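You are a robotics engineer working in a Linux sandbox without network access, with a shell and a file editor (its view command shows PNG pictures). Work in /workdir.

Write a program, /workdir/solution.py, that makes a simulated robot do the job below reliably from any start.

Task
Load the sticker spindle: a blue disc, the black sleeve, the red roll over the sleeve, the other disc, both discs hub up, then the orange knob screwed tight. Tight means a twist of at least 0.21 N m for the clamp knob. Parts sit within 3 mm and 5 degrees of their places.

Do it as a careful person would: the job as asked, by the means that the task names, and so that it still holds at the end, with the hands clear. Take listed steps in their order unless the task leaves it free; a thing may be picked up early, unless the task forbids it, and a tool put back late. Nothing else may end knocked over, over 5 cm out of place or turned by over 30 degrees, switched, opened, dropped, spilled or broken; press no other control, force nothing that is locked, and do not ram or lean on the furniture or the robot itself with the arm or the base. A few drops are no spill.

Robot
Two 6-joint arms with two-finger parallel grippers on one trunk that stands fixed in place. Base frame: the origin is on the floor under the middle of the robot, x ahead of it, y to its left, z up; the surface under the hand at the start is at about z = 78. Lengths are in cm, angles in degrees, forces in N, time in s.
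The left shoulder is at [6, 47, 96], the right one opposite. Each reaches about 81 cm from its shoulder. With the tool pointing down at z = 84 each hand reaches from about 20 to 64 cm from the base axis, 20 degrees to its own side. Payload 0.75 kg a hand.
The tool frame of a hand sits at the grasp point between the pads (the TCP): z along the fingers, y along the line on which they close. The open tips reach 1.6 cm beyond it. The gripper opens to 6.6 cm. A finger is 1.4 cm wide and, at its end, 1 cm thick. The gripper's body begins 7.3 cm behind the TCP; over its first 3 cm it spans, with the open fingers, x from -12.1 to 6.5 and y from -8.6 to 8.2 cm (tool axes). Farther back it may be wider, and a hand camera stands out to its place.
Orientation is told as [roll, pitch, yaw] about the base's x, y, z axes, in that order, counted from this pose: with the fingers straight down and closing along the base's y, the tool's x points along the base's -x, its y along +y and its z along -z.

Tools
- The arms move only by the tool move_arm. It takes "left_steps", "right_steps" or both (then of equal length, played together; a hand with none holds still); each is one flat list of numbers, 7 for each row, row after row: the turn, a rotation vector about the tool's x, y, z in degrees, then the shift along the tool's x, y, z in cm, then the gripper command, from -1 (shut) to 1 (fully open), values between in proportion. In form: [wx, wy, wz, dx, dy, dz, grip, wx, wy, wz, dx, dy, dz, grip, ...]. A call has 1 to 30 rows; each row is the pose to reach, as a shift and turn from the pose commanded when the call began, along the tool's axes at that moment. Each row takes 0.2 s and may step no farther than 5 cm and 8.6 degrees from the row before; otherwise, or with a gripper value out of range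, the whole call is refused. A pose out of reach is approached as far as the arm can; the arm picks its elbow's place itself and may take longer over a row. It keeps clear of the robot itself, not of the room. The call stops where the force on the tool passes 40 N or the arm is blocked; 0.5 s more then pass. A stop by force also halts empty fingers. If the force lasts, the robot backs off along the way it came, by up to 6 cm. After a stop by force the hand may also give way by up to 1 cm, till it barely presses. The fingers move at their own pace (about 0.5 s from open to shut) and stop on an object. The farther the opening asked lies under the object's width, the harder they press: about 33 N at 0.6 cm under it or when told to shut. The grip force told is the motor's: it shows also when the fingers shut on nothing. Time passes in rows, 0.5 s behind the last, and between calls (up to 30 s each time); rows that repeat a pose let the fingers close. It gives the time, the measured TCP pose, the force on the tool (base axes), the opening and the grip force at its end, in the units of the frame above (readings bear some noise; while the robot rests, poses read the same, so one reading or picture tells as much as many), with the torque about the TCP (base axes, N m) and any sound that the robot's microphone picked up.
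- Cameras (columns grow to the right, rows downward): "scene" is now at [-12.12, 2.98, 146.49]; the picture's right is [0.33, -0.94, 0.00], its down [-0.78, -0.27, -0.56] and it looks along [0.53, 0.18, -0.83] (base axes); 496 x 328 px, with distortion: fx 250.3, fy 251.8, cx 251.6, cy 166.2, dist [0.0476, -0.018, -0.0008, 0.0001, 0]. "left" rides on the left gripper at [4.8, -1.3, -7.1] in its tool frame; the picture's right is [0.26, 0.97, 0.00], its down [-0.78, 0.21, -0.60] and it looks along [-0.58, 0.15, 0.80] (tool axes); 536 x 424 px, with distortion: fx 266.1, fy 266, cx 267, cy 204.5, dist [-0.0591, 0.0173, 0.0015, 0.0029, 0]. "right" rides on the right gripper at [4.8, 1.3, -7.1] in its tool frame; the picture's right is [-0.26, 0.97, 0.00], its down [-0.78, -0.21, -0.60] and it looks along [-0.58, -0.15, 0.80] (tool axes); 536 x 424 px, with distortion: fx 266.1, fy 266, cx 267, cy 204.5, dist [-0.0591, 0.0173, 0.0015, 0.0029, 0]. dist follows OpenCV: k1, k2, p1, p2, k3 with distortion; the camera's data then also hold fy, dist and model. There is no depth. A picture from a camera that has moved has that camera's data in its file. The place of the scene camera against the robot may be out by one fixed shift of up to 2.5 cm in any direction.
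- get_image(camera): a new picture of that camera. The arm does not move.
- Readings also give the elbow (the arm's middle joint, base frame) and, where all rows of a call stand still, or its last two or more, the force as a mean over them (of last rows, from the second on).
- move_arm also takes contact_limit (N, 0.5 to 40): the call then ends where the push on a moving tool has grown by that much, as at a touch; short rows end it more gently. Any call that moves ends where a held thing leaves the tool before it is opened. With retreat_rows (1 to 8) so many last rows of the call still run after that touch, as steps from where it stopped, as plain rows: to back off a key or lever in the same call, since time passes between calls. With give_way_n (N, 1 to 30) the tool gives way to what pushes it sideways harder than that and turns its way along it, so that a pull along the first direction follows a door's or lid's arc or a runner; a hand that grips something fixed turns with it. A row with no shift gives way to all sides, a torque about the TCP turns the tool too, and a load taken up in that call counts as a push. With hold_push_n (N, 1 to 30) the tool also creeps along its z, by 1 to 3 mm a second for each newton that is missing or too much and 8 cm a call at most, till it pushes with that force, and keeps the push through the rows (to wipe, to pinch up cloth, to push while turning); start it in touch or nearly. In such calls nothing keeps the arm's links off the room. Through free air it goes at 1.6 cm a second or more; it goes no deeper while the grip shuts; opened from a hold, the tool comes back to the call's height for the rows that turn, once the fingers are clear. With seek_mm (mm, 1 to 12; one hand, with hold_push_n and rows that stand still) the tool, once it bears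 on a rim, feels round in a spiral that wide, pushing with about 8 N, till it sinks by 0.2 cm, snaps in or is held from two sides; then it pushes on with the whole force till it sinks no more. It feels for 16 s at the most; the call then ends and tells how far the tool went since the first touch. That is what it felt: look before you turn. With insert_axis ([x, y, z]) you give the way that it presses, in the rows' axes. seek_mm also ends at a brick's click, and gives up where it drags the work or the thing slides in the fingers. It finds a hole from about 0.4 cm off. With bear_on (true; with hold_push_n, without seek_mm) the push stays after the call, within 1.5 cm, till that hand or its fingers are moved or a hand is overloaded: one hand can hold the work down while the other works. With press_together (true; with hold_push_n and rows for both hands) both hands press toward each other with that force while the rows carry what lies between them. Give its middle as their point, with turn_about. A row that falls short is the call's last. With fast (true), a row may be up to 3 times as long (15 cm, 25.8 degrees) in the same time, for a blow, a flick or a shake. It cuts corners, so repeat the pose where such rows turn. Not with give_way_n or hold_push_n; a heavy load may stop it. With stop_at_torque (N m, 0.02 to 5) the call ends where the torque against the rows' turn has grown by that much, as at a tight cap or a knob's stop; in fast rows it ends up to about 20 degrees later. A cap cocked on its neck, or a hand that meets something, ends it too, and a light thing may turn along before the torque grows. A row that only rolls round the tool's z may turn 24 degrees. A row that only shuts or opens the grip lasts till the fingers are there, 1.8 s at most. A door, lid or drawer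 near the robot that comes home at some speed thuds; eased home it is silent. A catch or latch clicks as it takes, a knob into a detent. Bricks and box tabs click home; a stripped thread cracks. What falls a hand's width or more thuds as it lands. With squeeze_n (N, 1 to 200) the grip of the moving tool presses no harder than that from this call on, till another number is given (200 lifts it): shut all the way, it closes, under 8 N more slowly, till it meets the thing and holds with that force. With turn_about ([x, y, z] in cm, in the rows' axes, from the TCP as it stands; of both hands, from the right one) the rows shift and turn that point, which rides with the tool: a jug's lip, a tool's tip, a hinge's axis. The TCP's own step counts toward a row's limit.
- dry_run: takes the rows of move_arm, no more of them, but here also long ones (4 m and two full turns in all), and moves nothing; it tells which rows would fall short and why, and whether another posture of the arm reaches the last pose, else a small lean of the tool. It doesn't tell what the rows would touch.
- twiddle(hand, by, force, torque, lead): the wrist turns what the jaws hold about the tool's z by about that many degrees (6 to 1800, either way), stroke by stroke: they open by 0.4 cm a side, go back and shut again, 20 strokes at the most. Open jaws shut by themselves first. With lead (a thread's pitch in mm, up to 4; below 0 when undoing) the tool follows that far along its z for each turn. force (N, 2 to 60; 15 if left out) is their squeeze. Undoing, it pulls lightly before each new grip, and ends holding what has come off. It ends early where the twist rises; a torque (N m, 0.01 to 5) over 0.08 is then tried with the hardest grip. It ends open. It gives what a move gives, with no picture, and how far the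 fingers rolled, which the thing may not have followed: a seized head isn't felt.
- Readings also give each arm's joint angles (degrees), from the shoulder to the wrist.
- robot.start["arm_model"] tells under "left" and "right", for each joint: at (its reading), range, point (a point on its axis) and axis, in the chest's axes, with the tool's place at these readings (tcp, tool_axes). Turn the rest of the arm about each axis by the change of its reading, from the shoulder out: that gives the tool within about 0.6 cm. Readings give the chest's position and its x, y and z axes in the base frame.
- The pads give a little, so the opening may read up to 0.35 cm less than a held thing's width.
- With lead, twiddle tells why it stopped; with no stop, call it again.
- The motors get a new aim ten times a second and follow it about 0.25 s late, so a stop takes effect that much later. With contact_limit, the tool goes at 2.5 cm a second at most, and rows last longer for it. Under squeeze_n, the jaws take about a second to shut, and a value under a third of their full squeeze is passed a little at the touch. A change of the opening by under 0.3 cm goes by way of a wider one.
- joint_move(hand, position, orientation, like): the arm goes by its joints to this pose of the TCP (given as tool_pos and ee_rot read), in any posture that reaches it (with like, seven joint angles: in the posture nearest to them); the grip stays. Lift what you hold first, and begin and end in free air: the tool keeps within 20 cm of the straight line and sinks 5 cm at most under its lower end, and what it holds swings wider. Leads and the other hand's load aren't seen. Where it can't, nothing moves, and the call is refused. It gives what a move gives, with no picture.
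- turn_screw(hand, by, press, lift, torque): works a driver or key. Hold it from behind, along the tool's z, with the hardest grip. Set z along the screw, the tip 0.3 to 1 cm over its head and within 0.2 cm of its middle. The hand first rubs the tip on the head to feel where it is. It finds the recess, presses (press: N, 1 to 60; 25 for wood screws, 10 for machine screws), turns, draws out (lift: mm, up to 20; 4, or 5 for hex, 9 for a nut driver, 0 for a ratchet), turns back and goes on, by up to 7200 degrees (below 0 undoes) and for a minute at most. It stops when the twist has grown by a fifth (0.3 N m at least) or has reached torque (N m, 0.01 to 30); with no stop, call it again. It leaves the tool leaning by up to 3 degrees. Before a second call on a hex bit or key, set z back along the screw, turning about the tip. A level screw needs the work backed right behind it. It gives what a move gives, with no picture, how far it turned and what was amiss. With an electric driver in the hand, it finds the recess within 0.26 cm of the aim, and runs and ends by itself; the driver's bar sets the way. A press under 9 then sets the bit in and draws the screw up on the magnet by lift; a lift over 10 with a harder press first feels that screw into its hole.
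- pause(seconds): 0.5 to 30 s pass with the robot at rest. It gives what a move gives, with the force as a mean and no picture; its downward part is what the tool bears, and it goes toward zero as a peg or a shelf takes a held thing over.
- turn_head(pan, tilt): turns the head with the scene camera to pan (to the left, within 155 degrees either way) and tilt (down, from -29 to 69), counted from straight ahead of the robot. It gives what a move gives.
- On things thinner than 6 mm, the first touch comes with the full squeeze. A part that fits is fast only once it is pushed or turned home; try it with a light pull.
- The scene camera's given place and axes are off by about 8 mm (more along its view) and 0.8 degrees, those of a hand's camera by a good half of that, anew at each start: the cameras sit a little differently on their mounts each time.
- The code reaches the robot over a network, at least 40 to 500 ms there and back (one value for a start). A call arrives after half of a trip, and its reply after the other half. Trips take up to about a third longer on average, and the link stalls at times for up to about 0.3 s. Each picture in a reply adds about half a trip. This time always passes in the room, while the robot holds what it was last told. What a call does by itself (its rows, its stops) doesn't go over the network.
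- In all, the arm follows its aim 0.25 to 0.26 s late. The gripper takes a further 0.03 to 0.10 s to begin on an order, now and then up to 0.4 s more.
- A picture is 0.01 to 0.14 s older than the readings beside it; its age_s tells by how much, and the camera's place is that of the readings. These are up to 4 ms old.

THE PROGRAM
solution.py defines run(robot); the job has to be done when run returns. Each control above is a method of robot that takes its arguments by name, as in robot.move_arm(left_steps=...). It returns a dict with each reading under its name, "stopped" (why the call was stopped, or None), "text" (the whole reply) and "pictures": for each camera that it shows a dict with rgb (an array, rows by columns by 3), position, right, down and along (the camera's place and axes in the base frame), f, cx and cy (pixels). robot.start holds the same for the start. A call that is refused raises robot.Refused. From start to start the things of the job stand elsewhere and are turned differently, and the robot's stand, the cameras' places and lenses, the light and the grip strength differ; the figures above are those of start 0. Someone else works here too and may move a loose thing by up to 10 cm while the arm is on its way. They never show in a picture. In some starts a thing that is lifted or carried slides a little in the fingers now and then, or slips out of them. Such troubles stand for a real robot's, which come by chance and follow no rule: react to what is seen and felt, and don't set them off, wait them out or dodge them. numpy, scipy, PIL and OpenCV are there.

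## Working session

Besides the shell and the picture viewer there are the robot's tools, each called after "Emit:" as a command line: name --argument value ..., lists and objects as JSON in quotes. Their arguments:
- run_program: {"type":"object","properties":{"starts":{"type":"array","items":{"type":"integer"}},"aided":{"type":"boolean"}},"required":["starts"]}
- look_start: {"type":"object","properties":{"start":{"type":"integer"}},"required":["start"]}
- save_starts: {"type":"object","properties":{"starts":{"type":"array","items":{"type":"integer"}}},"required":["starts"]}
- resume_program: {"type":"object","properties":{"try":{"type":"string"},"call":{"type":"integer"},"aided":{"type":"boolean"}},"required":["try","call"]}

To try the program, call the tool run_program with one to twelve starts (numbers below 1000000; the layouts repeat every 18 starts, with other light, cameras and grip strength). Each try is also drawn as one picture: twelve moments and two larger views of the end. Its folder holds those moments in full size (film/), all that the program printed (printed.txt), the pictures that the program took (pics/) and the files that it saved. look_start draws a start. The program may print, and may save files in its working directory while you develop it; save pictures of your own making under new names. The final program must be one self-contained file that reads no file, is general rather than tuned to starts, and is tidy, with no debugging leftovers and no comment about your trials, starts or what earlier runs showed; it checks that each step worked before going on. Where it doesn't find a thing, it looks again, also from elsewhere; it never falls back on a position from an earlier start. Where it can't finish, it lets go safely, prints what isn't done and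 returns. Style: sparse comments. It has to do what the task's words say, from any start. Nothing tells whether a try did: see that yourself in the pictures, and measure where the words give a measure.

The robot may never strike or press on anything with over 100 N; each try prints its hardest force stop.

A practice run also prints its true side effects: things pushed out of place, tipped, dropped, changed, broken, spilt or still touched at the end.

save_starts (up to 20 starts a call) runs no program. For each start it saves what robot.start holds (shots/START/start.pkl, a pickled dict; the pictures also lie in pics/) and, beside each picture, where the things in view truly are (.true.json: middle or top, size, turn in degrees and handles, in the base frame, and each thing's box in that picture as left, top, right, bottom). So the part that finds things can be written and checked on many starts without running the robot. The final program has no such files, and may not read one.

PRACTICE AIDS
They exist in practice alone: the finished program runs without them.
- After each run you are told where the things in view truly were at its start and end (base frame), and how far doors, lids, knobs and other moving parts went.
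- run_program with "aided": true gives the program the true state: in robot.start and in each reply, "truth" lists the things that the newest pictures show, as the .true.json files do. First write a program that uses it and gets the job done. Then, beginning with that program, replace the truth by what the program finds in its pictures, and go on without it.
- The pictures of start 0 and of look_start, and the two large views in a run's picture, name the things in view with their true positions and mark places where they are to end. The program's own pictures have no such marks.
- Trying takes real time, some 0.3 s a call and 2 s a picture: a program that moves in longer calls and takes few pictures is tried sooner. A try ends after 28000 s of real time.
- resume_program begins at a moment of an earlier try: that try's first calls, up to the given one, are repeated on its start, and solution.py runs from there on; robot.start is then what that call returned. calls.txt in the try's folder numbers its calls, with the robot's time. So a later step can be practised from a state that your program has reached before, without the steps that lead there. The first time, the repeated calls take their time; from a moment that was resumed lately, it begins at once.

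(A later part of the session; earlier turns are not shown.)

View /workdir/dev/z.png

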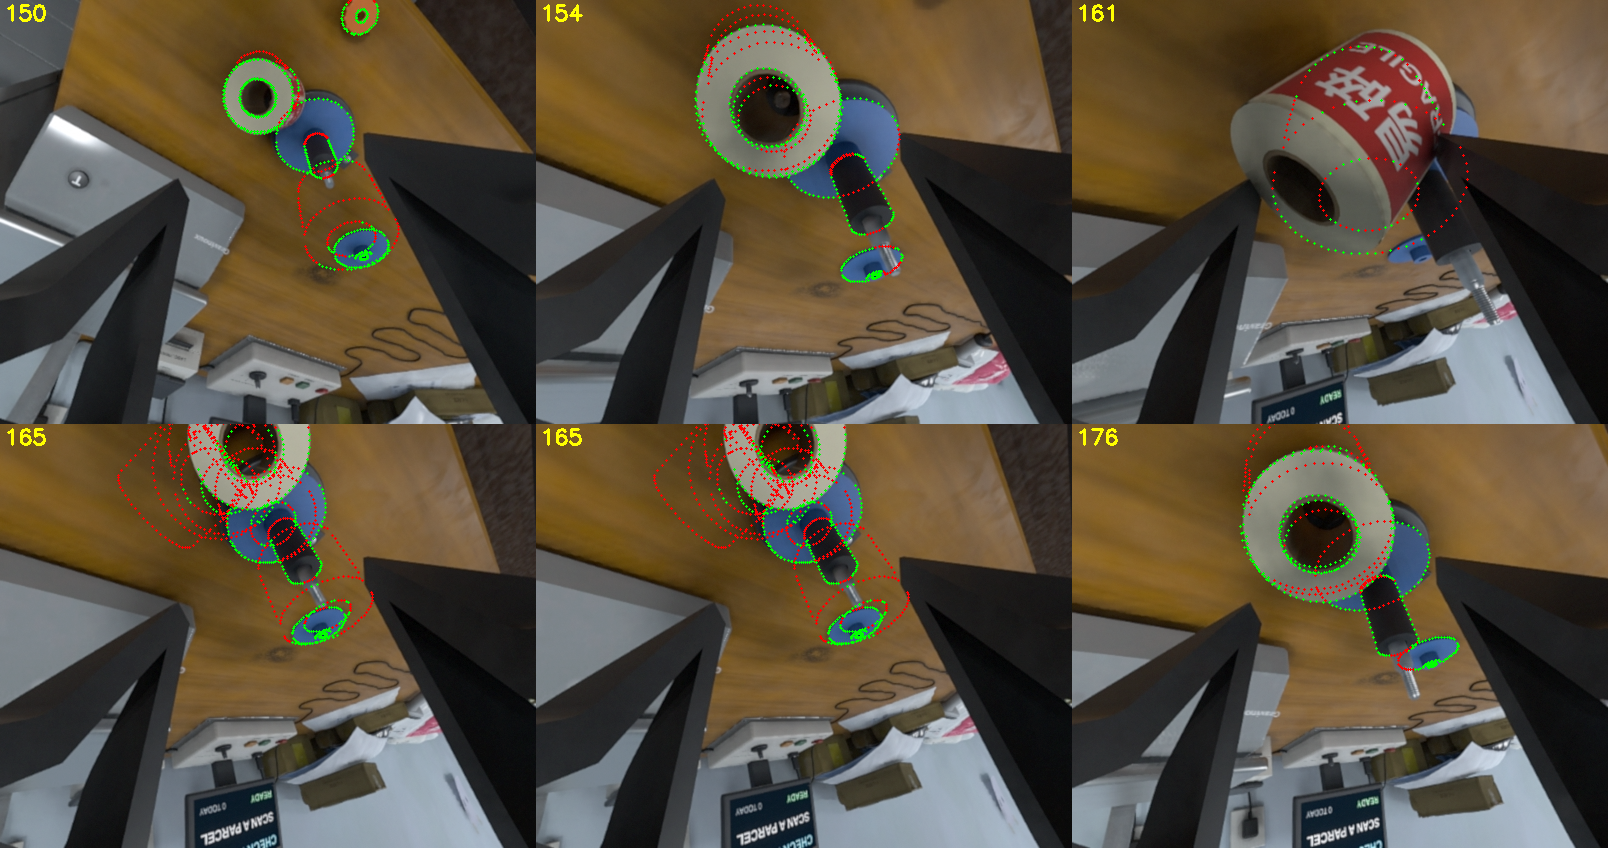

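```bash
cd /workdir; wc -l src/*.py dev/devtools.py dev/x3.py; cat src/a_geom.py src/b_vision.py
```

```text
  116 src/a_geom.py
  191 src/b_vision.py
  252 src/c_fit.py
  181 src/d_arm.py
  164 src/e_plan.py
  621 src/f_job.py
   38 dev/devtools.py
   25 dev/x3.py
 1588 total
"""Loads the sticker spindle: disc, sleeve, roll, disc, knob.

The arms read their own pose only roughly, so every hand picture also refines a model of each
arm's joint offsets and camera mount. Lengths are in cm, angles in radians unless stated.
"""
from functools import partial

import cv2
import numpy as np
from scipy.ndimage import map_coordinates
from scipy.spatial.transform import Rotation

HANDS = ('left', 'right')
JOINTS = [0, 1, 3, 4, 5, 6]
UP = np.array([0., 0., 1.])
DOWNWARD = np.diag([-1., 1., -1.])
TABLE = 78.
DEG = np.pi / 180


class Trouble(Exception):
    """A step did not work."""


def turn(vector):
    return cv2.Rodrigues(np.asarray(vector, float))[0]


def turn_vector(matrix):
    return Rotation.from_matrix(matrix).as_rotvec()


def skew(v):
    return np.array([[0, -v[2], v[1]], [v[2], 0, -v[0]], [-v[1], v[0], 0.]])


def unit(v):
    return v / np.linalg.norm(v, axis=-1, keepdims=True)


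def norm(v):
    return float(np.linalg.norm(v))


def ramp(x, zero, one):
    return np.clip((x - zero) / (one - zero), 0, 1)


def align(a, b):
    """The least turn that takes direction a to direction b."""
    axis = np.cross(a, b)
    if norm(axis) < 1e-9:
        return np.eye(3) if a @ b > 0 else np.diag([1., -1., -1.])
    return turn(unit(axis) * np.arctan2(norm(axis), a @ b))


def tool_axes(yaw, lean=0.):
    """Fingers down and closing level; a positive lean points them toward the yaw's heading."""
    return turn([0, 0, yaw]) @ turn([0, -lean, 0]) @ DOWNWARD


def tool_reading(reply, hand):
    axes = Rotation.from_euler('xyz', reply[hand + '_ee_rot'], degrees=True).as_matrix() @ DOWNWARD
    return np.array(reply[hand + '_tool_pos'], float), axes


class Chain:
    """Kinematics of one arm."""

    def __init__(self, start, hand):
        model = start['arm_model'][hand]
        origin, chest = np.array(start['chest position']), np.array(start['chest axes']).T
        self.zero = np.array(model['at'])[JOINTS] * DEG
        self.limits = np.array(model['range'])[JOINTS] * DEG
        self.points = np.array(model['point'])[JOINTS] @ chest.T + origin
        self.axes = unit(np.array(model['axis'])[JOINTS] @ chest.T)
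        self.tcp = chest @ model['tcp'] + origin
        self.tool = turn(turn_vector(chest @ np.array(model['tool_axes']).T))
        self.shoulder = self.points[1]
        self.hand_length = norm(self.points[4] - self.tcp)
        self.span = norm(self.points[2] - self.shoulder) + norm(self.points[4] - self.points[2])

    def forward(self, q):
        R, t, points, axes = np.eye(3), np.zeros(3), [], []
        for axis, point, angle in zip(self.axes, self.points, q - self.zero):
            points.append(R @ point + t)
            axes.append(R @ axis)
            step = turn(axis * angle)
            t, R = t + R @ (point - step @ point), R @ step
        p, axes = R @ self.tcp + t, np.array(axes)
        return p, R @ self.tool, np.vstack([np.cross(axes, p - np.array(points)).T, axes.T])

    def inverse(self, p, R, q):
        for _ in range(40):
            p_now, R_now, J = self.forward(q)
            error = np.r_[p - p_now, turn_vector(R @ R_now.T)]
            if np.abs(error).max() < 1e-5:
                break
            step = np.linalg.solve(J.T @ J + 1e-7 * np.eye(6), J.T @ error)
            q = q + step * min(1, .3 / np.abs(step).max())
        return q

    def slack(self, p, R):
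        """How much farther the wrist could get from the shoulder."""
        return self.span - 1.1 - norm(p - self.hand_length * R[:, 2] - self.shoulder)

    def within_reach(self, p, R):
        inward = unit((self.shoulder - p) * [1, 1, 0])
        for _ in range(200):
            if self.slack(p, R) >= 0:
                break
            p = p + .2 * inward
        return p

    def heading(self, p):
        return np.arctan2(p[1] - self.shoulder[1], p[0] - self.shoulder[0])


# ---------------------------------------------------------------- pictures

WOOD = np.array([130., 88., 20.])
BLUE, COOL, ORANGE, RED, LIGHT, DARK, CREAM, BRASS, DULL = range(9)
MIXES = np.float32([(-1, 0, 1), (-.15, 0, 1), (1, -1.4, 0), (.7, -1.1, 0), (.33, .34, .33), (-.5, -.4, -.1),
                    (0, .5, .5), (-.6, 1, 0)])
COLOURS = {'disc': 'blue', 'sleeve': 'black', 'roll': 'red or cream', 'knob': 'orange'}

# solid: cylinders as (radius, bottom, top)
# edges: (style, radius, height, 1 at an upper end or -1 at a lower, the contrast that drops across it)
SHAPES = {
    'disc': dict(solid=[(4., 0, .4), (1.2, 0, 1.8)],
                 edges=[('rim', 4.01, .4, 1, BLUE), ('rim', 4., .08, -1, BLUE), ('crease', 1.2, 1.82, 1, LIGHT),
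                        ('hole', .545, 1.8, 1, DARK), ('hole', .545, 0, -1, DARK)]),
    'sleeve': dict(solid=[(1.2, 0, 4.4)],
                   edges=[('rim', 1.195, 4.4, 1, DULL), ('rim', 1.195, 0, -1, DULL), ('side', 1.19, (.2, 4.2), 0, DULL),
                          ('hole', .545, 4.4, 1, DARK), ('hole', .545, 0, -1, DARK)]),
    'roll': dict(solid=[(2.8, 0, 5.6)],
                 edges=[('face', 2.8, 5.6, 1, CREAM), ('face', 2.8, 0, -1, CREAM), ('wall', 2.8, (.6, 5.), 0, RED),
                        ('band', 2.8, 5.17, 1, RED), ('band', 2.8, .43, -1, RED),
                        ('mark', 1.46, 5.6, 1, DARK), ('mark', 1.46, 0, -1, DARK)]),
    'knob': dict(solid=[(1.35, .6, 1.8), (.8, 0, 1.8)], ribs=.05,
                 edges=[('rim', 1.3, 1.8, 1, ORANGE), ('rim', 1.33, .57, -1, ORANGE),
                        ('side', 1.36, (.8, 1.65), 0, ORANGE), ('mark', .457, 1.8, 1, BRASS)]),
    'spindle': dict(solid=[(4.4, 0, .85), (.5, 0, 10.75)],
                    edges=[('rim', 4.4, .85, 1, COOL), ('rim', 4.4, 0, -1, COOL), ('crease', 1.79, 1.35, 1, LIGHT)]),
}


def radius(kind):
    return SHAPES[kind]['solid'][0][0]


def height(kind):
    return SHAPES[kind]['solid'][-1][2]


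def lowest(kind, axis):
    """How far above its foot the lowest point of a thing lies when its axis points this way."""
    return min(z * axis[2] - r * norm(axis[:2]) for r, *ends in SHAPES[kind]['solid'] for z in ends)


def finger_corners(gap, side):
    corners = np.array([(1.05, -.06, 1.7), (-.15, -.06, 1.7), (1.05, .35, 1.7), (-.15, .35, 1.7),
                        (-2.5, .55, -5), (2.15, .55, -4), (2.25, 2.75, -4), (-2.5, 2.75, -5)])
    return (corners + [0, gap / 2, 0]) * [1, side, 1]


def block_corners(gap, side):
    return np.array([(x, side * (gap / 2 + y), z) for x in (-2.5, 2.4) for y in (-.1, 4.) for z in (-4.1, -6.)])


class View:
    """One picture, its colours scaled so that the table's wood always looks the same."""

    def __init__(self, picture):
        self.p = np.array(picture['position'], float)
        self.R = turn(turn_vector(np.array([picture['right'], picture['down'], picture['along']], float).T))
        self.focal = np.array([picture['f'], picture.get('fy', picture['f'])])
        self.centre = np.array([picture['cx'], picture['cy']])
        self.dist = picture.get('dist', [0] * 5)
        self.raw = np.asarray(picture['rgb'], np.float32)[..., :3]
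        self.size = np.array(self.raw.shape[1::-1])
        self.blind = np.zeros(self.raw.shape[:2], np.uint8)
        self.maps = {}
        r, g, b = self.raw[::3, ::3].reshape(-1, 3).T
        wood = (r > 1.15 * g) & (r < 2. * g) & (b < .5 * g) & (g > 18)
        gain = WOOD[:2] / [np.median(r[wood]), np.median(g[wood])] if wood.sum() > 300 else np.ones(2)
        self.rgb = self.raw * np.float32([gain[0], gain[1], gain[1]])
        vivid = np.ptp(self.rgb, axis=2) + .6 * np.maximum(self.rgb.min(2) - 55, 0)
        self.contrasts = np.dstack([self.rgb @ MIXES.T, -vivid])

    def pixels(self, X):
        """Pixels of points given in the camera's own axes."""
        z = np.maximum(X[..., 2], .05)
        x, y = np.clip(X[..., 0] / z, -2.5, 2.5), np.clip(X[..., 1] / z, -2.5, 2.5)
        k1, k2, p1, p2, k3 = self.dist
        r2 = np.minimum(x * x + y * y, 2.2)
        scale = 1 + r2 * (k1 + r2 * (k2 + r2 * k3))
        return np.stack([x * scale + 2 * p1 * x * y + p2 * (r2 + 2 * x * x),
                         y * scale + 2 * p2 * x * y + p1 * (r2 + 2 * y * y)], -1) * self.focal + self.centre

    def project(self, X):
        return self.pixels((X - self.p) @ self.R)

    def cells(self, uv):
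        ij = np.clip(np.rint(uv).astype(int), 0, self.size - 1)
        return ij[..., 1], ij[..., 0]

    def shows(self, uv):
        return ((uv > 3) & (uv < self.size - 4)).all(-1) & (self.blind[self.cells(uv)] == 0)

    def mask(self, points):
        hull = cv2.convexHull(np.rint(self.project(points)).astype(np.int32))
        cv2.fillConvexPoly(self.blind, hull, 1)

    def colour(self, name):
        """How much each pixel looks like the named colour, from 0 to 1."""
        if not self.maps:
            r, g, b = cv2.GaussianBlur(self.rgb, (0, 0), .7).transpose(2, 0, 1) + 6
            warm, cool, hue = r / g, b / g, (g - b) / np.maximum(r - b, 1)
            neutral = ramp(cool, .5, .75) * ramp(b / r, 1.65, 1.35) * ramp(warm, 1.45, 1.25)
            self.maps = dict(
                wood=ramp(r - b, 28, 45) * ramp(b / r, .78, .68) * ramp(hue, .36, .46) * ramp(hue, .88, .78),
                plain=ramp(np.abs(r - b) / g, .35, .2) * ramp(g, 55, 65),
                blue=ramp(b / r, 1.35, 1.8) * ramp(b, 45, 80),
                orange=ramp(warm + .9 * np.clip(cool - .4, 0, .35), 1.58, 1.85) * ramp(r, 110, 165) * ramp(g, 50, 75),
                red=ramp(warm, 1.7, 2.3) * ramp(cool, .55, .8),
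                cream=ramp(g, 115, 150) * ramp(cool, .5, .65) * ramp(cool, 1.15, 1.) * ramp(warm, 1.4, 1.25),
                grey=neutral * ramp(g, 135, 105) * ramp(g, 22, 38),
                black=ramp(g, 125, 95) * ramp(cool, .45, .72) * ramp(warm, 1.55, 1.3) * ramp(b / r, 1.7, 1.4))
        return np.maximum.reduce([self.maps[part] for part in name.split(' or ')])


def ring(r, z, count):
    a = np.arange(count) * 2 * np.pi / count
    return np.c_[r * np.cos(a), r * np.sin(a), np.full(count, z)]


def surface(kind):
    return np.vstack([ring(r, z, int(8 + 7 * r)) for r, _, top in SHAPES[kind]['solid'] for z in np.arange(top, 0, -1.)])


def patches(kind, toward, fallen):
    """Where a thing has which colour, and where that colour has to end.

    toward: the level direction to the camera for each candidate place."""
    across = np.cross(UP, toward)

    def wall(r, angles, heights):
        return np.stack([r * np.cos(a) * toward + r * np.sin(a) * across + z * UP
                         for a in angles for z in heights], 1)

    if fallen:
        r, middle = radius(kind), min(radius(kind), height(kind))
        return ([(COLOURS[kind], ring(.65 * r, middle, 12))],
                [(COLOURS[kind], ring(np.hypot(r, height(kind) / 2) + .9, middle, 16))])
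    if kind == 'disc':
        return [('blue', np.vstack([ring(2.4, .4, 8), ring(3.4, .4, 16)]))], [('blue', ring(4.7, .2, 16))]
    if kind == 'spindle':
        return ([('grey', np.vstack([ring(2.4, .8, 8), ring(3.7, .8, 16)]))],
                [('grey', ring(5.3, .4, 18)), ('black', ring(5.3, .4, 18))])
    if kind == 'knob':
        return [('orange', ring(.85, 1.7, 10))], [('orange', ring(2.2, 1.2, 12)), ('red', ring(2.2, 1.2, 12))]
    if kind == 'roll':
        return [('cream', ring(2.1, 5.6, 14))], [('cream', ring(3.6, 5.6, 14)), ('cream', ring(.6, 5.6, 4))]
    body = np.concatenate([wall(.8, (-1.2, 0, 1.2), (.3, 1.6, 3., 4.4)), wall(.7, (2.4, 3.9), (4.4,))], 1)
    around = [wall(1.9, (a,), (.5, 2.2, 4.)) for a in (-1.57, 1.57)]
    around += [wall(2., (-.6, 0, .6), (0,)), wall(2., (2.5, 3.14, 3.8), (4.4,))]
    return [('black', body)], [('black', points) for points in around]


def likeness(view, kind, places, fallen):
    """For each place, how well the picture fits a thing of that kind there."""
    inner, outer = patches(kind, unit((view.p - places) * [1, 1, 0] + 1e-6), fallen)
    score, lenience = np.ones(len(places)), .4 if len(outer) > 2 else 0
    for groups, wanted in ((inner, True), (outer, False)):
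        for colour, offsets in groups:
            uv = view.project(places[:, None] + offsets)
            shown = view.shows(uv)
            share = (view.colour(colour)[view.cells(uv)] * shown).sum(1) / np.maximum(shown.sum(1), 1)
            fitting = (share if wanted else 1 - share) * ramp(shown.mean(1), .2, .6)
            score *= fitting if wanted else lenience + (1 - lenience) * fitting
    if kind in ('sleeve', 'spindle'):
        uv = view.project(places[:, None] + ring(radius(kind) + 1.6 + fallen, 0, 20))
        shown = view.shows(uv)
        score *= ramp((view.colour('wood')[view.cells(uv)] * shown).sum(1) / np.maximum(shown.sum(1), 1), .1, .5)
    return score


def candidates(view, kind, middle, reach, least=.3, fallen=False):
    """The best places for a thing within reach of a point, as (score, place), best first."""
    pitch = .25 if radius(kind) < 2 else .4
    line = np.arange(-reach, reach + pitch, pitch)
    places = middle + np.stack(np.broadcast_arrays(line[:, None], line, 0.), -1).reshape(-1, 3)
    colour, offsets = patches(kind, np.array([[1., 0, 0]]), fallen)[0][0]
    probe = offsets.reshape(-1, 3)[::4] * ([0, 0, 1] if kind == 'sleeve' else 1)
    places = places[view.colour(colour)[view.cells(view.project(places[:, None] + probe))].mean(1) > .2]
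    places = places[np.linalg.norm(places - middle, axis=1) <= reach]
    if not len(places):
        return []
    score, found = likeness(view, kind, places, fallen), []
    while len(found) < 4 and score.max() > least:
        best = score.argmax()
        apart = np.linalg.norm(places - places[best], axis=1)
        top = (apart < 1.) & (score > .93 * score[best])
        found.append((score[best], places[top].mean(0)))
        score[apart < 1.7 * radius(kind)] = 0
    return found
```

```bash
cd /workdir; cat src/c_fit.py
```

```text
# ---------------------------------------------------------------- fitting outlines

PIVOT = {'disc': .6, 'sleeve': 2.8, 'roll': 5.6, 'knob': 1.6, 'spindle': .8}


def hidden(points, eye, foot, axes, kind):
    """Which points a thing hides from the eye."""
    start, ray = (points - foot) @ axes, (eye - points) @ axes
    rise = np.where(np.abs(ray[:, 2]) < 1e-6, 1e-6, ray[:, 2])
    out = np.zeros(len(points), bool)
    for r, bottom, top in SHAPES[kind]['solid']:
        t0, t1 = np.sort(np.clip((np.array([[bottom + .02], [top - .02]]) - start[:, 2]) / rise, 0, 1), 0)
        t = np.clip(-(start[:, :2] * ray[:, :2]).sum(1) / ((ray[:, :2] ** 2).sum(1) + 1e-9), t0, t1)
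        out |= (t1 > t0) & (np.linalg.norm(start[:, :2] + t[:, None] * ray[:, :2], axis=1) < r - .03)
    return out


def round_outline(kind, eye, threaded):
    """A thing's visible edge points in its own axes: rows of point, outward, stride, contrast and roughness."""
    facing, distance, rows = np.arctan2(eye[1], eye[0]), np.hypot(eye[0], eye[1]), []
    for style, r, z, end, contrast in SHAPES[kind]['edges']:
        half = np.arccos(min(r / max(distance, 1e-6), 1))
        if style in ('side', 'wall'):
            z, stride = np.linspace(*z, int(4 + 2 * (z[1] - z[0])), retstep=True)
            past_face = (np.clip(eye[2], 0, height(kind)) - z) * distance / norm(eye - height(kind) / 2 * UP)
            z = z[(half > .3) & ((style == 'side') | (past_face ** 2 > .02 * r * norm(eye)))]
            a, z = np.repeat([-half, half], len(z)), np.tile(z, 2)
        else:
            a, stride = np.linspace(-np.pi, np.pi, 60 if r > 2 else 41 if r > 1 else 24, endpoint=False, retstep=True)
            front, back, face = (np.abs(a) < .9 * half) & (half > .2), np.abs(a) > half, (eye[2] - z) * end > 0
            a = a[{'rim': back if face else front, 'face': back & face, 'crease': front & face, 'band': front,
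                   'mark': (a < 9) & face, 'hole': (a < 9) & face & (not threaded)}[style]]
        radial = np.c_[np.cos(a + facing), np.sin(a + facing), 0 * a]
        out = radial * (style != 'band') + end * UP * (style in ('rim', 'band'))
        along = stride * (r * np.cross(UP, radial) if end else UP + 0 * radial)
        rough = SHAPES[kind].get('ribs', 0) * (r > 1)
        rows.append(np.c_[r * radial + np.outer(z + 0 * a, UP), out, along, np.tile([contrast, rough], (len(a), 1))])
    rows = np.vstack(rows)
    return rows[~hidden(rows[:, :3], eye, np.zeros(3), np.eye(3), kind)]


def finger_outline(gap):
    rows = []
    for side in (-1, 1):
        for a, b, out, s in (((.94, -.01, 1.6), (-.04, -.01, 1.6), (0, -1, .3), np.linspace(.2, .8, 6)),
                             ((-.04, -.01, 1.6), (-2.41, .65, -5), (-1, -1, 0), np.linspace(.04, .97, 24)),
                             ((.94, .185, 1.6), (2.07, 2.61, -4), (.5, 1, 1), np.linspace(.04, .75, 24))):
            a, b = np.array(a), np.array(b)
            for f in s:
                row = np.array([a + f * (b - a) + [0, gap / 2, 0], unit(np.array(out)), unit(b - a)])
                rows.append(np.r_[(row * [1, side, 1]).ravel(), DARK, 0])
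    return np.array(rows)


def placed(rows, origin, axes):
    """The points, outward directions and strides of an outline at a pose."""
    return origin + rows[:, :3] @ axes.T, rows[:, 3:6] @ axes.T, rows[:, 6:9] @ axes.T


def edge_frames(view, points, out, along):
    """Pixels, tangents and normals of edge points, and their worth, which is less where they crowd."""
    uv = view.project(points)
    stride = (view.project(points + .01 * along) - uv) * 100 + 1e-12
    normal = unit(stride)[:, ::-1] * [1, -1]
    outward = ((view.project(points + .01 * out) - uv) * normal).sum(1)
    worth = np.minimum(np.linalg.norm(stride, axis=1) / 3, 1)
    return uv, unit(stride), normal * np.where(outward < 0, -1, 1)[:, None], worth


def sample(view, uv, contrast):
    return map_coordinates(view.contrasts, [uv[..., 1], uv[..., 0], contrast + 0 * uv[..., 0]], order=1, mode='nearest')


def edge_search(view, uv, tangent, normal, contrast, span):
    """Where the contrast drops most along each normal, and whether it drops at all."""
    s = np.arange(-span - 1, span + 1.01, .25)
    spots = uv + s[:, None, None] * normal + np.array([-1., 0, 1])[:, None, None, None] * tangent
    profile = sample(view, spots, contrast).mean(0).T
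    drop, s = profile[:, :-8] - profile[:, 8:], s[4:-4]
    best = np.argmax(drop * np.exp(-.5 * (s / span) ** 2), 1)
    peak = drop[np.arange(len(uv)), best]
    weight = np.maximum(drop - .5 * peak[:, None], 0) * (np.abs(s - s[best][:, None]) < 2.6)
    offset = (weight * s).sum(1) / (weight.sum(1) + 1e-9)
    return offset, (peak > 4) & (best > 0) & (best < len(s) - 1)


class Fit:
    """A rigid outline laid on the edges of one picture; small motions are taken about its pivot."""

    def __init__(self, view, outline, origin, axes, pivot, spread, spans, screens=(), masked=True):
        self.eye, self.eye_axes = view.p.copy(), view.R.copy()
        centre, self.axes = origin + pivot * axes[:, 2], axes
        prior, moved = np.diag(np.array(spread, float) ** -2), np.zeros(6)
        for span in spans:
            rows = outline((view.p - centre) @ self.axes + pivot * UP)
            local = rows[:, :3] - pivot * UP
            points, out, along = placed(rows, centre - pivot * self.axes[:, 2], self.axes)
            uv, tangent, normal, worth = edge_frames(view, points, out, along)
            shown = view.shows(uv) if masked else ((uv > 3) & (uv < view.size - 4)).all(1)
            for screen in screens:
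                shown &= ~hidden(points, view.p, *screen)
            offset, clear = edge_search(view, uv, tangent, normal, rows[:, 9], span)
            target, used = uv + offset[:, None] * normal, shown & clear
            rough = rows[:, 10] * view.focal[0] / norm(centre - view.p)
            for _ in range(3):
                arms = local @ self.axes.T
                uv = view.project(centre + arms)
                slope = np.stack([((view.project(centre + arms + 1e-3 * e) - uv) * normal).sum(1) * 1e3
                                  for e in np.eye(3)], 1)
                J = np.hstack([slope, np.cross(arms, slope)])
                miss = ((uv - target) * normal).sum(1)
                weight = used * worth / (1 + rough ** 2) / (1 + (miss / (span / 4 + 2 * rough)) ** 2)
                self.information, pull = J.T @ (J * weight[:, None]), J.T @ (miss * weight)
                trust = prior * (span / 2) ** 2
                step = -np.linalg.solve(self.information + trust, pull + trust @ moved)
                moved, centre, self.axes = moved + step, centre + step[:3], turn(step[3:]) @ self.axes
        self.pull = pull + self.information @ step
        self.centre, self.origin, self.axis = centre, centre - pivot * self.axes[:, 2], self.axes[:, 2]
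        self.matched = worth[used & (np.abs(miss) < 1.1 + rough)].sum()
        self.cover = worth[shown].sum() / worth.sum()
        self.quality = self.matched / max(worth[shown].sum(), 12)
        self.points, self.target, self.used = uv, target, used

    def shifted(self, rise):
        """The origin after a shift along the line of sight that changes its height by so much."""
        ray = self.centre - self.eye
        return self.origin + ray * rise / ray[2]

    def as_measurement(self, depth_share, tilt):
        """The correction that the edges alone ask for, and a matrix that whitens errors."""
        covariance = np.linalg.inv(self.information + np.diag([1e-2] * 3 + [1.] * 3))
        shift = -covariance @ self.pull
        ray = self.centre - self.eye
        covariance[:3, :3] += np.eye(3) * (.012 + .001 * norm(ray)) ** 2 + np.outer(ray, ray) * depth_share ** 2
        covariance[3:, 3:] += np.eye(3) * tilt ** 2
        return shift, np.linalg.cholesky(np.linalg.inv(covariance)).T


def fit_thing(view, kind, foot, axes, spread, spans=(8, 5, 3, 3), screens=(), threaded=False):
    return Fit(view, lambda eye: round_outline(kind, eye, threaded), foot, axes, PIVOT[kind], spread, spans, screens)


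def box(*sides):
    """A grid of points, each side given as (half length, step)."""
    lines = [np.arange(-half, half + 1e-6, step) for half, step in sides]
    return np.stack(np.meshgrid(*lines), -1).reshape(-1, 3)


def best_shift(view, rows, origin, axes, shifts, masked=True):
    """Where an outline lies best on the picture's edges, as (score, origin, axes)."""
    points, out, along = placed(rows, origin, axes)
    _, _, normal, worth = edge_frames(view, points, out, along)
    uv = view.project(points + shifts[:, None])
    drop = sample(view, uv - 3 * normal, rows[:, 9]) - sample(view, uv + 3 * normal, rows[:, 9])
    score = (np.clip(drop, -10, 25) * (view.shows(uv) if masked else 1)) @ worth / worth.sum()
    return score.max(), origin + shifts[score.argmax()], axes


def search(view, kind, poses, shifts, spread, screens, threaded=False):
    """The best of the fits from the most promising poses and shifts."""
    ranked = sorted((best_shift(view, round_outline(kind, (view.p - foot) @ axes, threaded), foot, axes, shifts)
                     for foot, axes in poses), key=lambda start: -start[0])
    fits = [fit_thing(view, kind, *start[1:], spread, (7, 5, 4, 3, 3), screens, threaded) for start in ranked[:4]]
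    return max(fits, key=lambda fit: fit.quality * fit.matched)


def colour_share(view, kind, fit, screens):
    """How much of a fitted outline's inside has the colour of that kind of part."""
    middle = height(kind) / 2 * UP
    points = fit.origin + (middle + .8 * (surface(kind) - middle)) @ fit.axes.T
    uv = view.project(points)
    shown = view.shows(uv)
    for screen in screens:
        shown &= ~hidden(points, view.p, *screen)
    return view.colour(COLOURS[kind])[view.cells(uv)][shown].sum() / max(shown.sum(), 1)


def resting_poses(kind, spot):
    """The ways in which a fallen part may rest with its middle over a point."""
    ways = [(0, 0), (np.pi, 0)][:2 if kind in ('disc', 'knob') else 1]
    if kind == 'disc':
        ways += [(tilt * DEG, yaw * DEG) for tilt in (15, 35, 165, 145) for yaw in range(0, 360, 45)]
    else:
        ways += [(np.pi / 2, yaw * DEG) for yaw in range(0, 360 if kind == 'knob' else 180, 15)]
    frames = [turn([0, 0, yaw]) @ turn([0, tilt, 0]) for tilt, yaw in ways]
    return [(spot - A[:, 2] * [1, 1, 0] * height(kind) / 2 - lowest(kind, A[:, 2]) * UP, A) for A in frames]


def fit_fingers(view, p, R, gap):
    """The open fingers in a hand picture, whose camera may sit some millimetres off its given place."""
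    rows = finger_outline(gap)
    _, origin, _ = best_shift(view, rows, p, R, box((.9, .06), (.9, .06), (.5, .5)) @ view.R.T, masked=False)
    return Fit(view, lambda eye: rows, origin, R, 0., [.3] * 3 + [.6 * DEG] * 3, (8, 5, 3, 3), masked=False)


# ---------------------------------------------------------------- calibration

ARM_SPREAD = np.r_[[2.5 * DEG] * 6, [.6 * DEG] * 3, [.4] * 3, [.5 * DEG] * 3]
SAGGING = [1, 2, 4]


class Survey:
    """Least squares over all sightings: joint offsets, sag, camera mounts, places and heights."""

    def __init__(self):
        self.x, self.prior, self.spread = np.zeros(0), np.zeros(0), np.zeros(0)
        self.sightings = []

    def add(self, values, spread):
        first = len(self.x)
        self.x, self.prior = np.r_[self.x, values], np.r_[self.prior, values]
        self.spread = np.r_[self.spread, spread + np.zeros(len(values))]
        return np.arange(first, len(self.x))

    def errors(self, sighting, cameras):
        arm, q, fit, place, shift, whiten = sighting
        if id(q) not in cameras:
            cameras[id(q)] = arm.camera(q)
        p, R, twist, tool_p, tool_R = cameras[id(q)]
        frame, J = fit.eye_axes @ R.T, np.zeros((6, len(self.x)))
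        if place is None:
            centre, axes, twist = tool_p, tool_R, twist * (np.arange(15) >= 9)
            lean = turn_vector(frame @ axes @ fit.axes.T)
        else:
            index, pivot = place
            centre, lean = self.x[index] + pivot * UP, np.cross(fit.axis, frame @ UP)
            J[:3, index] = frame
        J[:3, arm.index] = frame @ (skew(centre - p) @ twist[3:] - twist[:3])
        J[3:, arm.index] = -frame @ twist[3:]
        error = np.r_[fit.eye + frame @ (centre - p) - fit.centre, lean] - shift
        return whiten @ error, whiten @ J

    def solve(self):
        for scale in (30., 10., 4., 3., 3.):
            H, cameras = np.diag(self.spread ** -2), {}
            pull = (self.x - self.prior) / self.spread ** 2
            for sighting in self.sightings:
                error, J = self.errors(sighting, cameras)
                weight = 1 / (1 + error @ error / scale ** 2)
                H, pull = H + weight * J.T @ J, pull + weight * J.T @ error
            self.x = self.x - np.linalg.solve(H, pull)
        self.covariance = np.linalg.inv(H)

    def surprise(self, sighting):
        """How many standard deviations a new sighting lies from what is known so far."""
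        error, J = self.errors(sighting, {})
        covariance = np.diag(self.spread ** 2)
        known = len(self.covariance)
        covariance[:known, :known] = self.covariance
        return float(np.sqrt(error @ np.linalg.solve(np.eye(6) + J @ covariance @ J.T, error)))
```

```bash
cd /workdir; cat src/d_arm.py src/e_plan.py
```

```text
# ---------------------------------------------------------------- arms

FRICTION = np.array([.15, 1.05, .45, .2, .25, .2]) * DEG
OPEN = 6.6


class Arm:
    """One arm, commanded in calibrated coordinates. q always holds joint angles as they are read."""

    def __init__(self, robot, hand, survey):
        self.robot, self.hand, self.survey = robot, hand, survey
        self.chain = Chain(robot.start, hand)
        self.index = survey.add(np.zeros(15), ARM_SPREAD)
        self.read(robot.start)
        p, R = tool_reading(robot.start, hand)
        view = View(robot.start['pictures'][hand])
        self.mount = (view.p - p) @ R, R.T @ view.R
        self.aim, self.lead, self.opening = self.q.copy(), np.zeros(6), OPEN
        self.finger_fits = self.looks = 0

    def read(self, reply):
        guess = np.array(reply[self.hand + '_joint angles'])[JOINTS] * DEG
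        self.q = self.chain.inverse(*tool_reading(reply, self.hand), guess)
        self.gap, self.reply = reply[self.hand + '_finger_gap'], reply
        return reply

    def offsets(self, q):
        """True minus read joint angles, and their derivative by this arm's nine joint unknowns."""
        slope = np.hstack([np.eye(6), np.zeros((6, 3))])
        slope[SAGGING, [6, 7, 8]] = self.chain.forward(q)[2][2, SAGGING] / 50
        return slope @ self.survey.x[self.index[:9]], slope

    def pose(self, q=None):
        q = self.q if q is None else q
        return self.chain.forward(q + self.offsets(q)[0])[:2]

    def camera(self, q):
        offsets, slope = self.offsets(q)
        p, R, J = self.chain.forward(q + offsets)
        x = self.survey.x[self.index]
        lever, twist = R @ (self.mount[0] + x[9:12]), np.zeros((6, 15))
        twist[:, :9] = np.vstack([J[:3] - skew(lever) @ J[3:], J[3:]]) @ slope
        twist[:3, 9:12] = twist[3:, 12:] = R
        return p + lever, R @ turn(x[12:]) @ self.mount[1], twist, p, R

    def picture(self):
        view = View(self.robot.get_image(camera=self.hand)['pictures'][self.hand])
        R = view.R @ self.mount[1].T
        view.q = self.chain.inverse(view.p - R @ self.mount[0], R, self.q)
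        self.place(view)
        return view

    def place(self, view):
        """Puts a picture's camera where the calibration has it, and masks the fingers."""
        view.p, view.R, _, p, R = self.camera(view.q)
        view.blind[:] = 0
        for side in (-1, 1):
            for corners in (finger_corners, block_corners):
                view.mask(p + corners(self.gap, side) @ R.T)

    def joints(self, p, R, near=None):
        """The readings at which the tool truly has this pose."""
        near = self.q if near is None else near
        q = self.chain.inverse(p, R, near + self.offsets(near)[0])
        return q - self.offsets(q - self.offsets(q)[0])[0]

    def posture(self, p, R):
        """As joints, in the elbow-up posture with the wrist unwound."""
        heading, sign = self.chain.heading(p), np.sign(self.chain.axes[0, 2])
        waist = self.chain.zero[0] + sign * (heading - self.chain.heading(self.chain.points[4]))
        return self.joints(p, R, np.array([waist, -30 * DEG, 95 * DEG, 0, 70 * DEG, 0]))

    def reaches(self, p, R):
        q, (low, high) = self.posture(p, R), self.chain.limits.T
        return norm(self.pose(q)[0] - p) < .1 and np.minimum(q - low, high - q).min() > 4 * DEG

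    @property
    def loaded(self):
        return self.opening == 0 and self.gap > 1

    def grip_value(self):
        return float(np.clip(self.opening / OPEN * 2 - 1, -1, 1))

    def send(self, rows, **options):
        reply = self.read(self.robot.move_arm(**{self.hand + '_steps': [float(v) for v in rows]}, **options))
        if reply['stopped'] or 'seek_mm' in options:
            self.aim, self.lead = self.q.copy(), np.zeros(6)
            trace('STOP', str(reply['stopped'])[:70], [l for l in reply['text'].split('\n') if not l.startswith(('left', 'right', 'chest', 'head', 'time', 'stopped'))])
        return reply['stopped']

    def follow(self, path, **options):
        """Plays a joint path. The aim leads each joint by its friction, in the way it is to move."""
        p0, R0, _ = self.chain.forward(self.aim)
        q, aim, lead, rows = self.q.copy(), self.aim.copy(), self.lead.copy(), []
        for target in path:
            step = np.where(np.abs(target - q) > 2e-4, target - q, 0)
            new_lead = np.where(step != 0, np.sign(step) * FRICTION, lead)
            q, aim, lead = q + step, aim + step + new_lead - lead, new_lead
            p, R, _ = self.chain.forward(aim)
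            rows += [*turn_vector(R0.T @ R) / DEG, *(p - p0) @ R0, self.grip_value()]
        self.aim = aim
        stopped = self.send(rows, **options)
        if not stopped:
            short = q - self.q
            self.lead = np.clip(lead + np.where(short * lead < 0, .4, 1) * short, -FRICTION, FRICTION)
        return stopped

    def line(self, p, R, pace=1.5, **options):
        p0, R0 = self.pose()
        swing = turn_vector(R @ R0.T)
        count = int(np.clip(np.ceil(max(norm(p - p0) / pace, norm(swing) / (4 * DEG))), 1, 28))
        path = [self.q]
        for f in np.arange(1, count + 1) / count:
            path.append(self.joints(p0 + f * (p - p0), turn(f * swing) @ R0, path[-1]))
        return self.follow(path[1:] + path[-1:], **options)

    def ease(self, p, R):
        """A guarded line; False if it is blocked. The joints' friction alone can trip a low guard."""
        return any(not self.line(p, R, .5, contact_limit=limit) or norm(self.pose()[0] - p) < .3
                   for limit in (15, 21, 28))

    def swing(self, p, R):
        """Goes through free air by the joints; the shoulder lifts the hand where its way would sag."""
        goal = self.posture(p, R)
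        floor = min(self.chain.forward(q)[0][2] for q in (self.q, goal)) - .5

        def between(f):
            q = self.q + f * (goal - self.q)
            p_now, _, J = self.chain.forward(q)
            q[1] += max(floor - p_now[2], 0) * J[2, 1] / max(J[2, 1] ** 2, 400)
            return q

        for _ in range(4):
            poses = [self.chain.forward(between(f)) for f in np.linspace(0, 1, 9)]
            length = max(max(norm(a[0] - b[0]) / 2.8, norm(turn_vector(a[1].T @ b[1])) / (5.5 * DEG))
                         for a, b in zip(poses, poses[1:]))
            count = max(int(np.ceil(8 * length)), 1)
            path = [between(f) for f in np.arange(1, count + 1) / count][:28]
            if self.follow(path + path[-1:]):
                raise Trouble(f'the {self.hand} arm was stopped on its way')
            if count <= 28:
                break

    def settle(self, p, R, point=np.zeros(3), within=.08, tries=5):
        """Trims the pose till a point that rides with the tool is where it should be."""
        for _ in range(tries):
            p_now, R_now = self.pose()
            error = p_now + R_now @ point - p - R @ point
            if norm(error * [1, 1, .4]) < within and norm(turn_vector(R_now.T @ R)) < .7 * DEG:
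                break
            self.line(p, R)

    def rest(self, **options):
        return self.send([0, 0, 0, 0, 0, 0, self.grip_value()] * 2, **options)

    def grip(self, opening, **options):
        self.opening = opening
        self.rest(**options)

    def roll(self, angle, pace, **options):
        """Turns the wrist alone, clockwise seen from above."""
        count = max(int(np.ceil(abs(angle) / pace)), 1)
        self.aim[5] -= angle * np.sign(-self.chain.axes[5] @ self.chain.tool[:, 2])
        return self.send([v for i in range(count) for v in (0, 0, angle / DEG * (i + 1) / count, 0, 0, 0,
                                                            self.grip_value())], **options)

    def room_to_roll(self, direction):
        sign = direction * np.sign(self.chain.axes[5] @ self.chain.tool[:, 2])
        return (self.chain.limits[5, 1] - self.q[5] if sign > 0 else self.q[5] - self.chain.limits[5, 0]) - 15 * DEG

    def twist(self):
        """The torque against a clockwise turn of the wrist."""
        return -float(self.reply[self.hand + '_ft_torque'] @ tool_reading(self.reply, self.hand)[1][:, 2])

    def feel_down(self):
        """Feels round on a rim till the held part sinks."""
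        down = self.pose()[1].T @ -UP
        return self.send([0, 0, 0, 0, 0, 0, self.grip_value()] * 3, hold_push_n=7, seek_mm=4,
                         insert_axis=[float(v) for v in down])


# ---------------------------------------------------------------- the table and the things on it

# heights above a part's foot: where the fingers pinch it, and how low their tips may go
GRIP_HEIGHTS = {'disc': (1.1, .55), 'sleeve': (2.4, 1.6), 'roll': (3.4, 2.6), 'knob': (1.05, .3)}
GRIP_WIDTH = {'disc': 2.4, 'sleeve': 2.4, 'roll': 5.6, 'knob': 2.75}
LEAN_RANGE = -33 * DEG, 47 * DEG
TIP = height('spindle')


def approach_opening(kind):
    return min(GRIP_WIDTH[kind] + 2., OPEN)


def gripper_boxes(opening):
    """Boxes round the hand, as (low corner, high corner) in tool axes; the finger tips come last."""
    boxes = [((-2, -8.6, -14), (2, 8.6, -7.3)), ((3.5, -2.7, -14), (6.6, 2.7, -6.6)),
             ((-12.1, -3, -15), (-2, 3, -9.8)), ((-4, -4, -28), (4, 4, -14))]
    for x0, x1, thick, z0, z1 in ((-2.5, 2.4, 4., -7.3, -4.2), (-2.5, 2.4, 2.7, -4.2, -2), (-1.4, 1.7, 1.8, -2, 0),
                                  (-.7, 1.3, 1., 0, 1.6)):
        boxes += [((x0, opening / 2, z0), (x1, opening / 2 + thick, z1)),
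                  ((x0, -opening / 2 - thick, z0), (x1, -opening / 2, z1))]
    return np.array(boxes)


def clearance(p, R, opening, cloud, table):
    """The room round the hand; negative where it would touch a thing or the table."""
    boxes, tips = gripper_boxes(opening), np.vstack([finger_corners(opening, side) for side in (-1, 1)])
    if p[2] + min((boxes[:-2] * R[2]).min(1).sum(1).min() - .1, (tips @ R[2]).min() + .05) < table:
        return -1.
    near = (cloud[np.linalg.norm(cloud - p + 8 * R[:, 2], axis=1) < 17] - p) @ R
    outside = np.maximum(boxes[:, 0] - near[:, None], near[:, None] - boxes[:, 1])
    return float((np.linalg.norm(np.maximum(outside, 0), axis=2) + np.minimum(outside.max(2), 0)).min(initial=9.))


def planned_hold(kind, lean):
    """A part's foot and axes in the tool's axes when the fingers lean so much against its axis."""
    pinch, low = GRIP_HEIGHTS[kind]
    beyond = np.clip((pinch - low - .6 * abs(np.sin(lean))) / abs(np.cos(lean)), .2, .8)
    axes = tool_axes(0, lean).T
    return np.array([.25, 0, 1.6 - beyond]) - pinch * axes[:, 2], axes


def grip_depth(kind, hold):
    """How far down a held part the finger tips reach."""
    return height(kind) - (np.array([.45, 0, 1.6]) - hold[0]) @ hold[1][:, 2]


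def set_down_tilt(kind, lean):
    """The tilt at which a part held with this lean is put down: standing if the table leaves the hand room."""
    ends = (0, np.pi, -np.pi) if kind in ('sleeve', 'roll') else (0,)
    for rest in ends + (np.copysign(np.pi / 2, lean),):
        tilt = lean - np.clip(lean - rest, *LEAN_RANGE)
        if abs(tilt - rest) < 18 * DEG:
            break
    return tilt


def gripping(kind, foot, axes, lean, yaw):
    """The tool pose that takes a part."""
    R = axes @ tool_axes(yaw, lean)
    return foot - R @ planned_hold(kind, lean)[0], R


def placing(kind, hold, point, yaw):
    """The tool pose that rests a held part on a point."""
    axis = hold[1][:, 2]
    lean = np.arctan2(-axis[0], -axis[2])
    R = tool_axes(yaw, lean - set_down_tilt(kind, lean))
    wanted = R @ tool_axes(0, lean).T @ UP
    R = align(R @ axis, wanted) @ R
    return point - lowest(kind, wanted) * UP - R @ hold[0], R


class Thing:
    """state: lost, loose (upright on the table), fallen (in any other pose), held or fitted."""

    def __init__(self, survey, kind, level):
        self.survey, self.kind, self.level = survey, kind, level
        self.index, self.axes, self.state, self.seen = None, np.eye(3), 'lost', False
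        self.latest = self.hold = None
        self.regrips = 0

    def put(self, foot):
        self.index, self.axes, self.state = np.r_[self.survey.add(foot[:2], 3.), self.level], np.eye(3), 'loose'

    def lay(self, foot, axis):
        level_axis = unit(np.cross(UP, axis) + 1e-9)
        self.index, self.state = self.survey.add(foot, 1.), 'fallen'
        self.axes = np.c_[np.cross(level_axis, axis), level_axis, axis]

    def lose(self):
        self.state, self.seen = 'lost', False

    @property
    def foot(self):
        return self.survey.x[self.index]

    @property
    def middle(self):
        return self.foot + self.axes[:, 2] * height(self.kind) / 2

    @property
    def toppled(self):
        return self.axes[2, 2] < .6

    @property
    def screen(self):
        return self.foot, self.axes, self.kind

    def cloud(self):
        return surface(self.kind) @ self.axes.T + self.foot


class TableMap:
    """Which centimetre squares were seen to be bare wood, and which to be covered by equipment."""

    def __init__(self):
        self.grid = np.stack(np.meshgrid(np.arange(12., 80), np.arange(-55., 60), [0.], indexing='ij'), -1)[:, :, 0]
        self.wood, self.covered = np.zeros((2,) + self.grid.shape[:2])

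    def add(self, view, level, things):
        points = (self.grid + level * UP).reshape(-1, 3)
        uv = view.project(points)
        shown = view.shows(uv) & (unit(view.p - points)[:, 2] > .4) & ((points - view.p) @ view.R[:, 2] > 5)
        for thing in things:
            shown &= ~hidden(points, view.p, *thing.screen)
            shown &= np.linalg.norm((points - thing.middle)[:, :2], axis=1) > radius(thing.kind) + 2
        cells = view.cells(uv)
        self.wood += (shown & (view.colour('wood')[cells] > .4)).reshape(self.wood.shape)
        self.covered += (shown & (view.colour('plain')[cells] > .4)).reshape(self.wood.shape)

    def cloud(self, level):
        """Whatever covers the wood is taken to rise steeply from its border."""
        covered = ((self.covered > 0) & (self.wood == 0)).astype(np.uint8)
        covered = cv2.morphologyEx(covered, cv2.MORPH_OPEN, np.ones((5, 5), np.uint8))
        depth = cv2.distanceTransform(covered, cv2.DIST_L2, 3)
        tops = self.grid + np.minimum(2.7 + .8 * depth, 10)[..., None] * UP
        return np.vstack([tops[covered > 0], (self.grid + 1.5 * UP)[(covered > 0) & (depth < 1.5)]]) + level * UP

    def spots(self, margin):
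        bare = cv2.morphologyEx((self.wood > self.covered).astype(np.uint8), cv2.MORPH_CLOSE, np.ones((3, 3), np.uint8))
        room = cv2.distanceTransform(np.pad(bare, 1), cv2.DIST_L2, 3)[1:-1, 1:-1]
        return self.grid[::2, ::2][room[::2, ::2] > margin]


def best_yaw(arm, pose, opening, rise, cloud, table):
    """The cheapest yaw for the tool pose that pose(yaw) gives and for rise cm above it, as (cost, yaw)."""
    options, best = [], (np.inf, 0.)
    for yaw in np.arange(-180, 180, 15) * DEG:
        p, R = pose(yaw)
        twist = (np.arctan2(-R[1, 0], -R[0, 0]) - arm.chain.heading(p) + np.pi) % (2 * np.pi) - np.pi
        slack = min(arm.chain.slack(p, R), arm.chain.slack(p + rise * UP, R))
        if slack > 0 and R[2, 2] < -.5:
            options.append((.3 * twist ** 2 + .5 * max(1.5 - slack, 0), yaw, p, R))
    for cost, yaw, p, R in sorted(options, key=lambda option: option[0]):
        if cost >= best[0]:
            break
        room = clearance(p, R, opening, cloud, table)
        cost += 2 * max(2. - room, 0) ** 2
        if room > .3 and cost < best[0] and arm.reaches(p, R):
            best = cost, yaw
    return best
```

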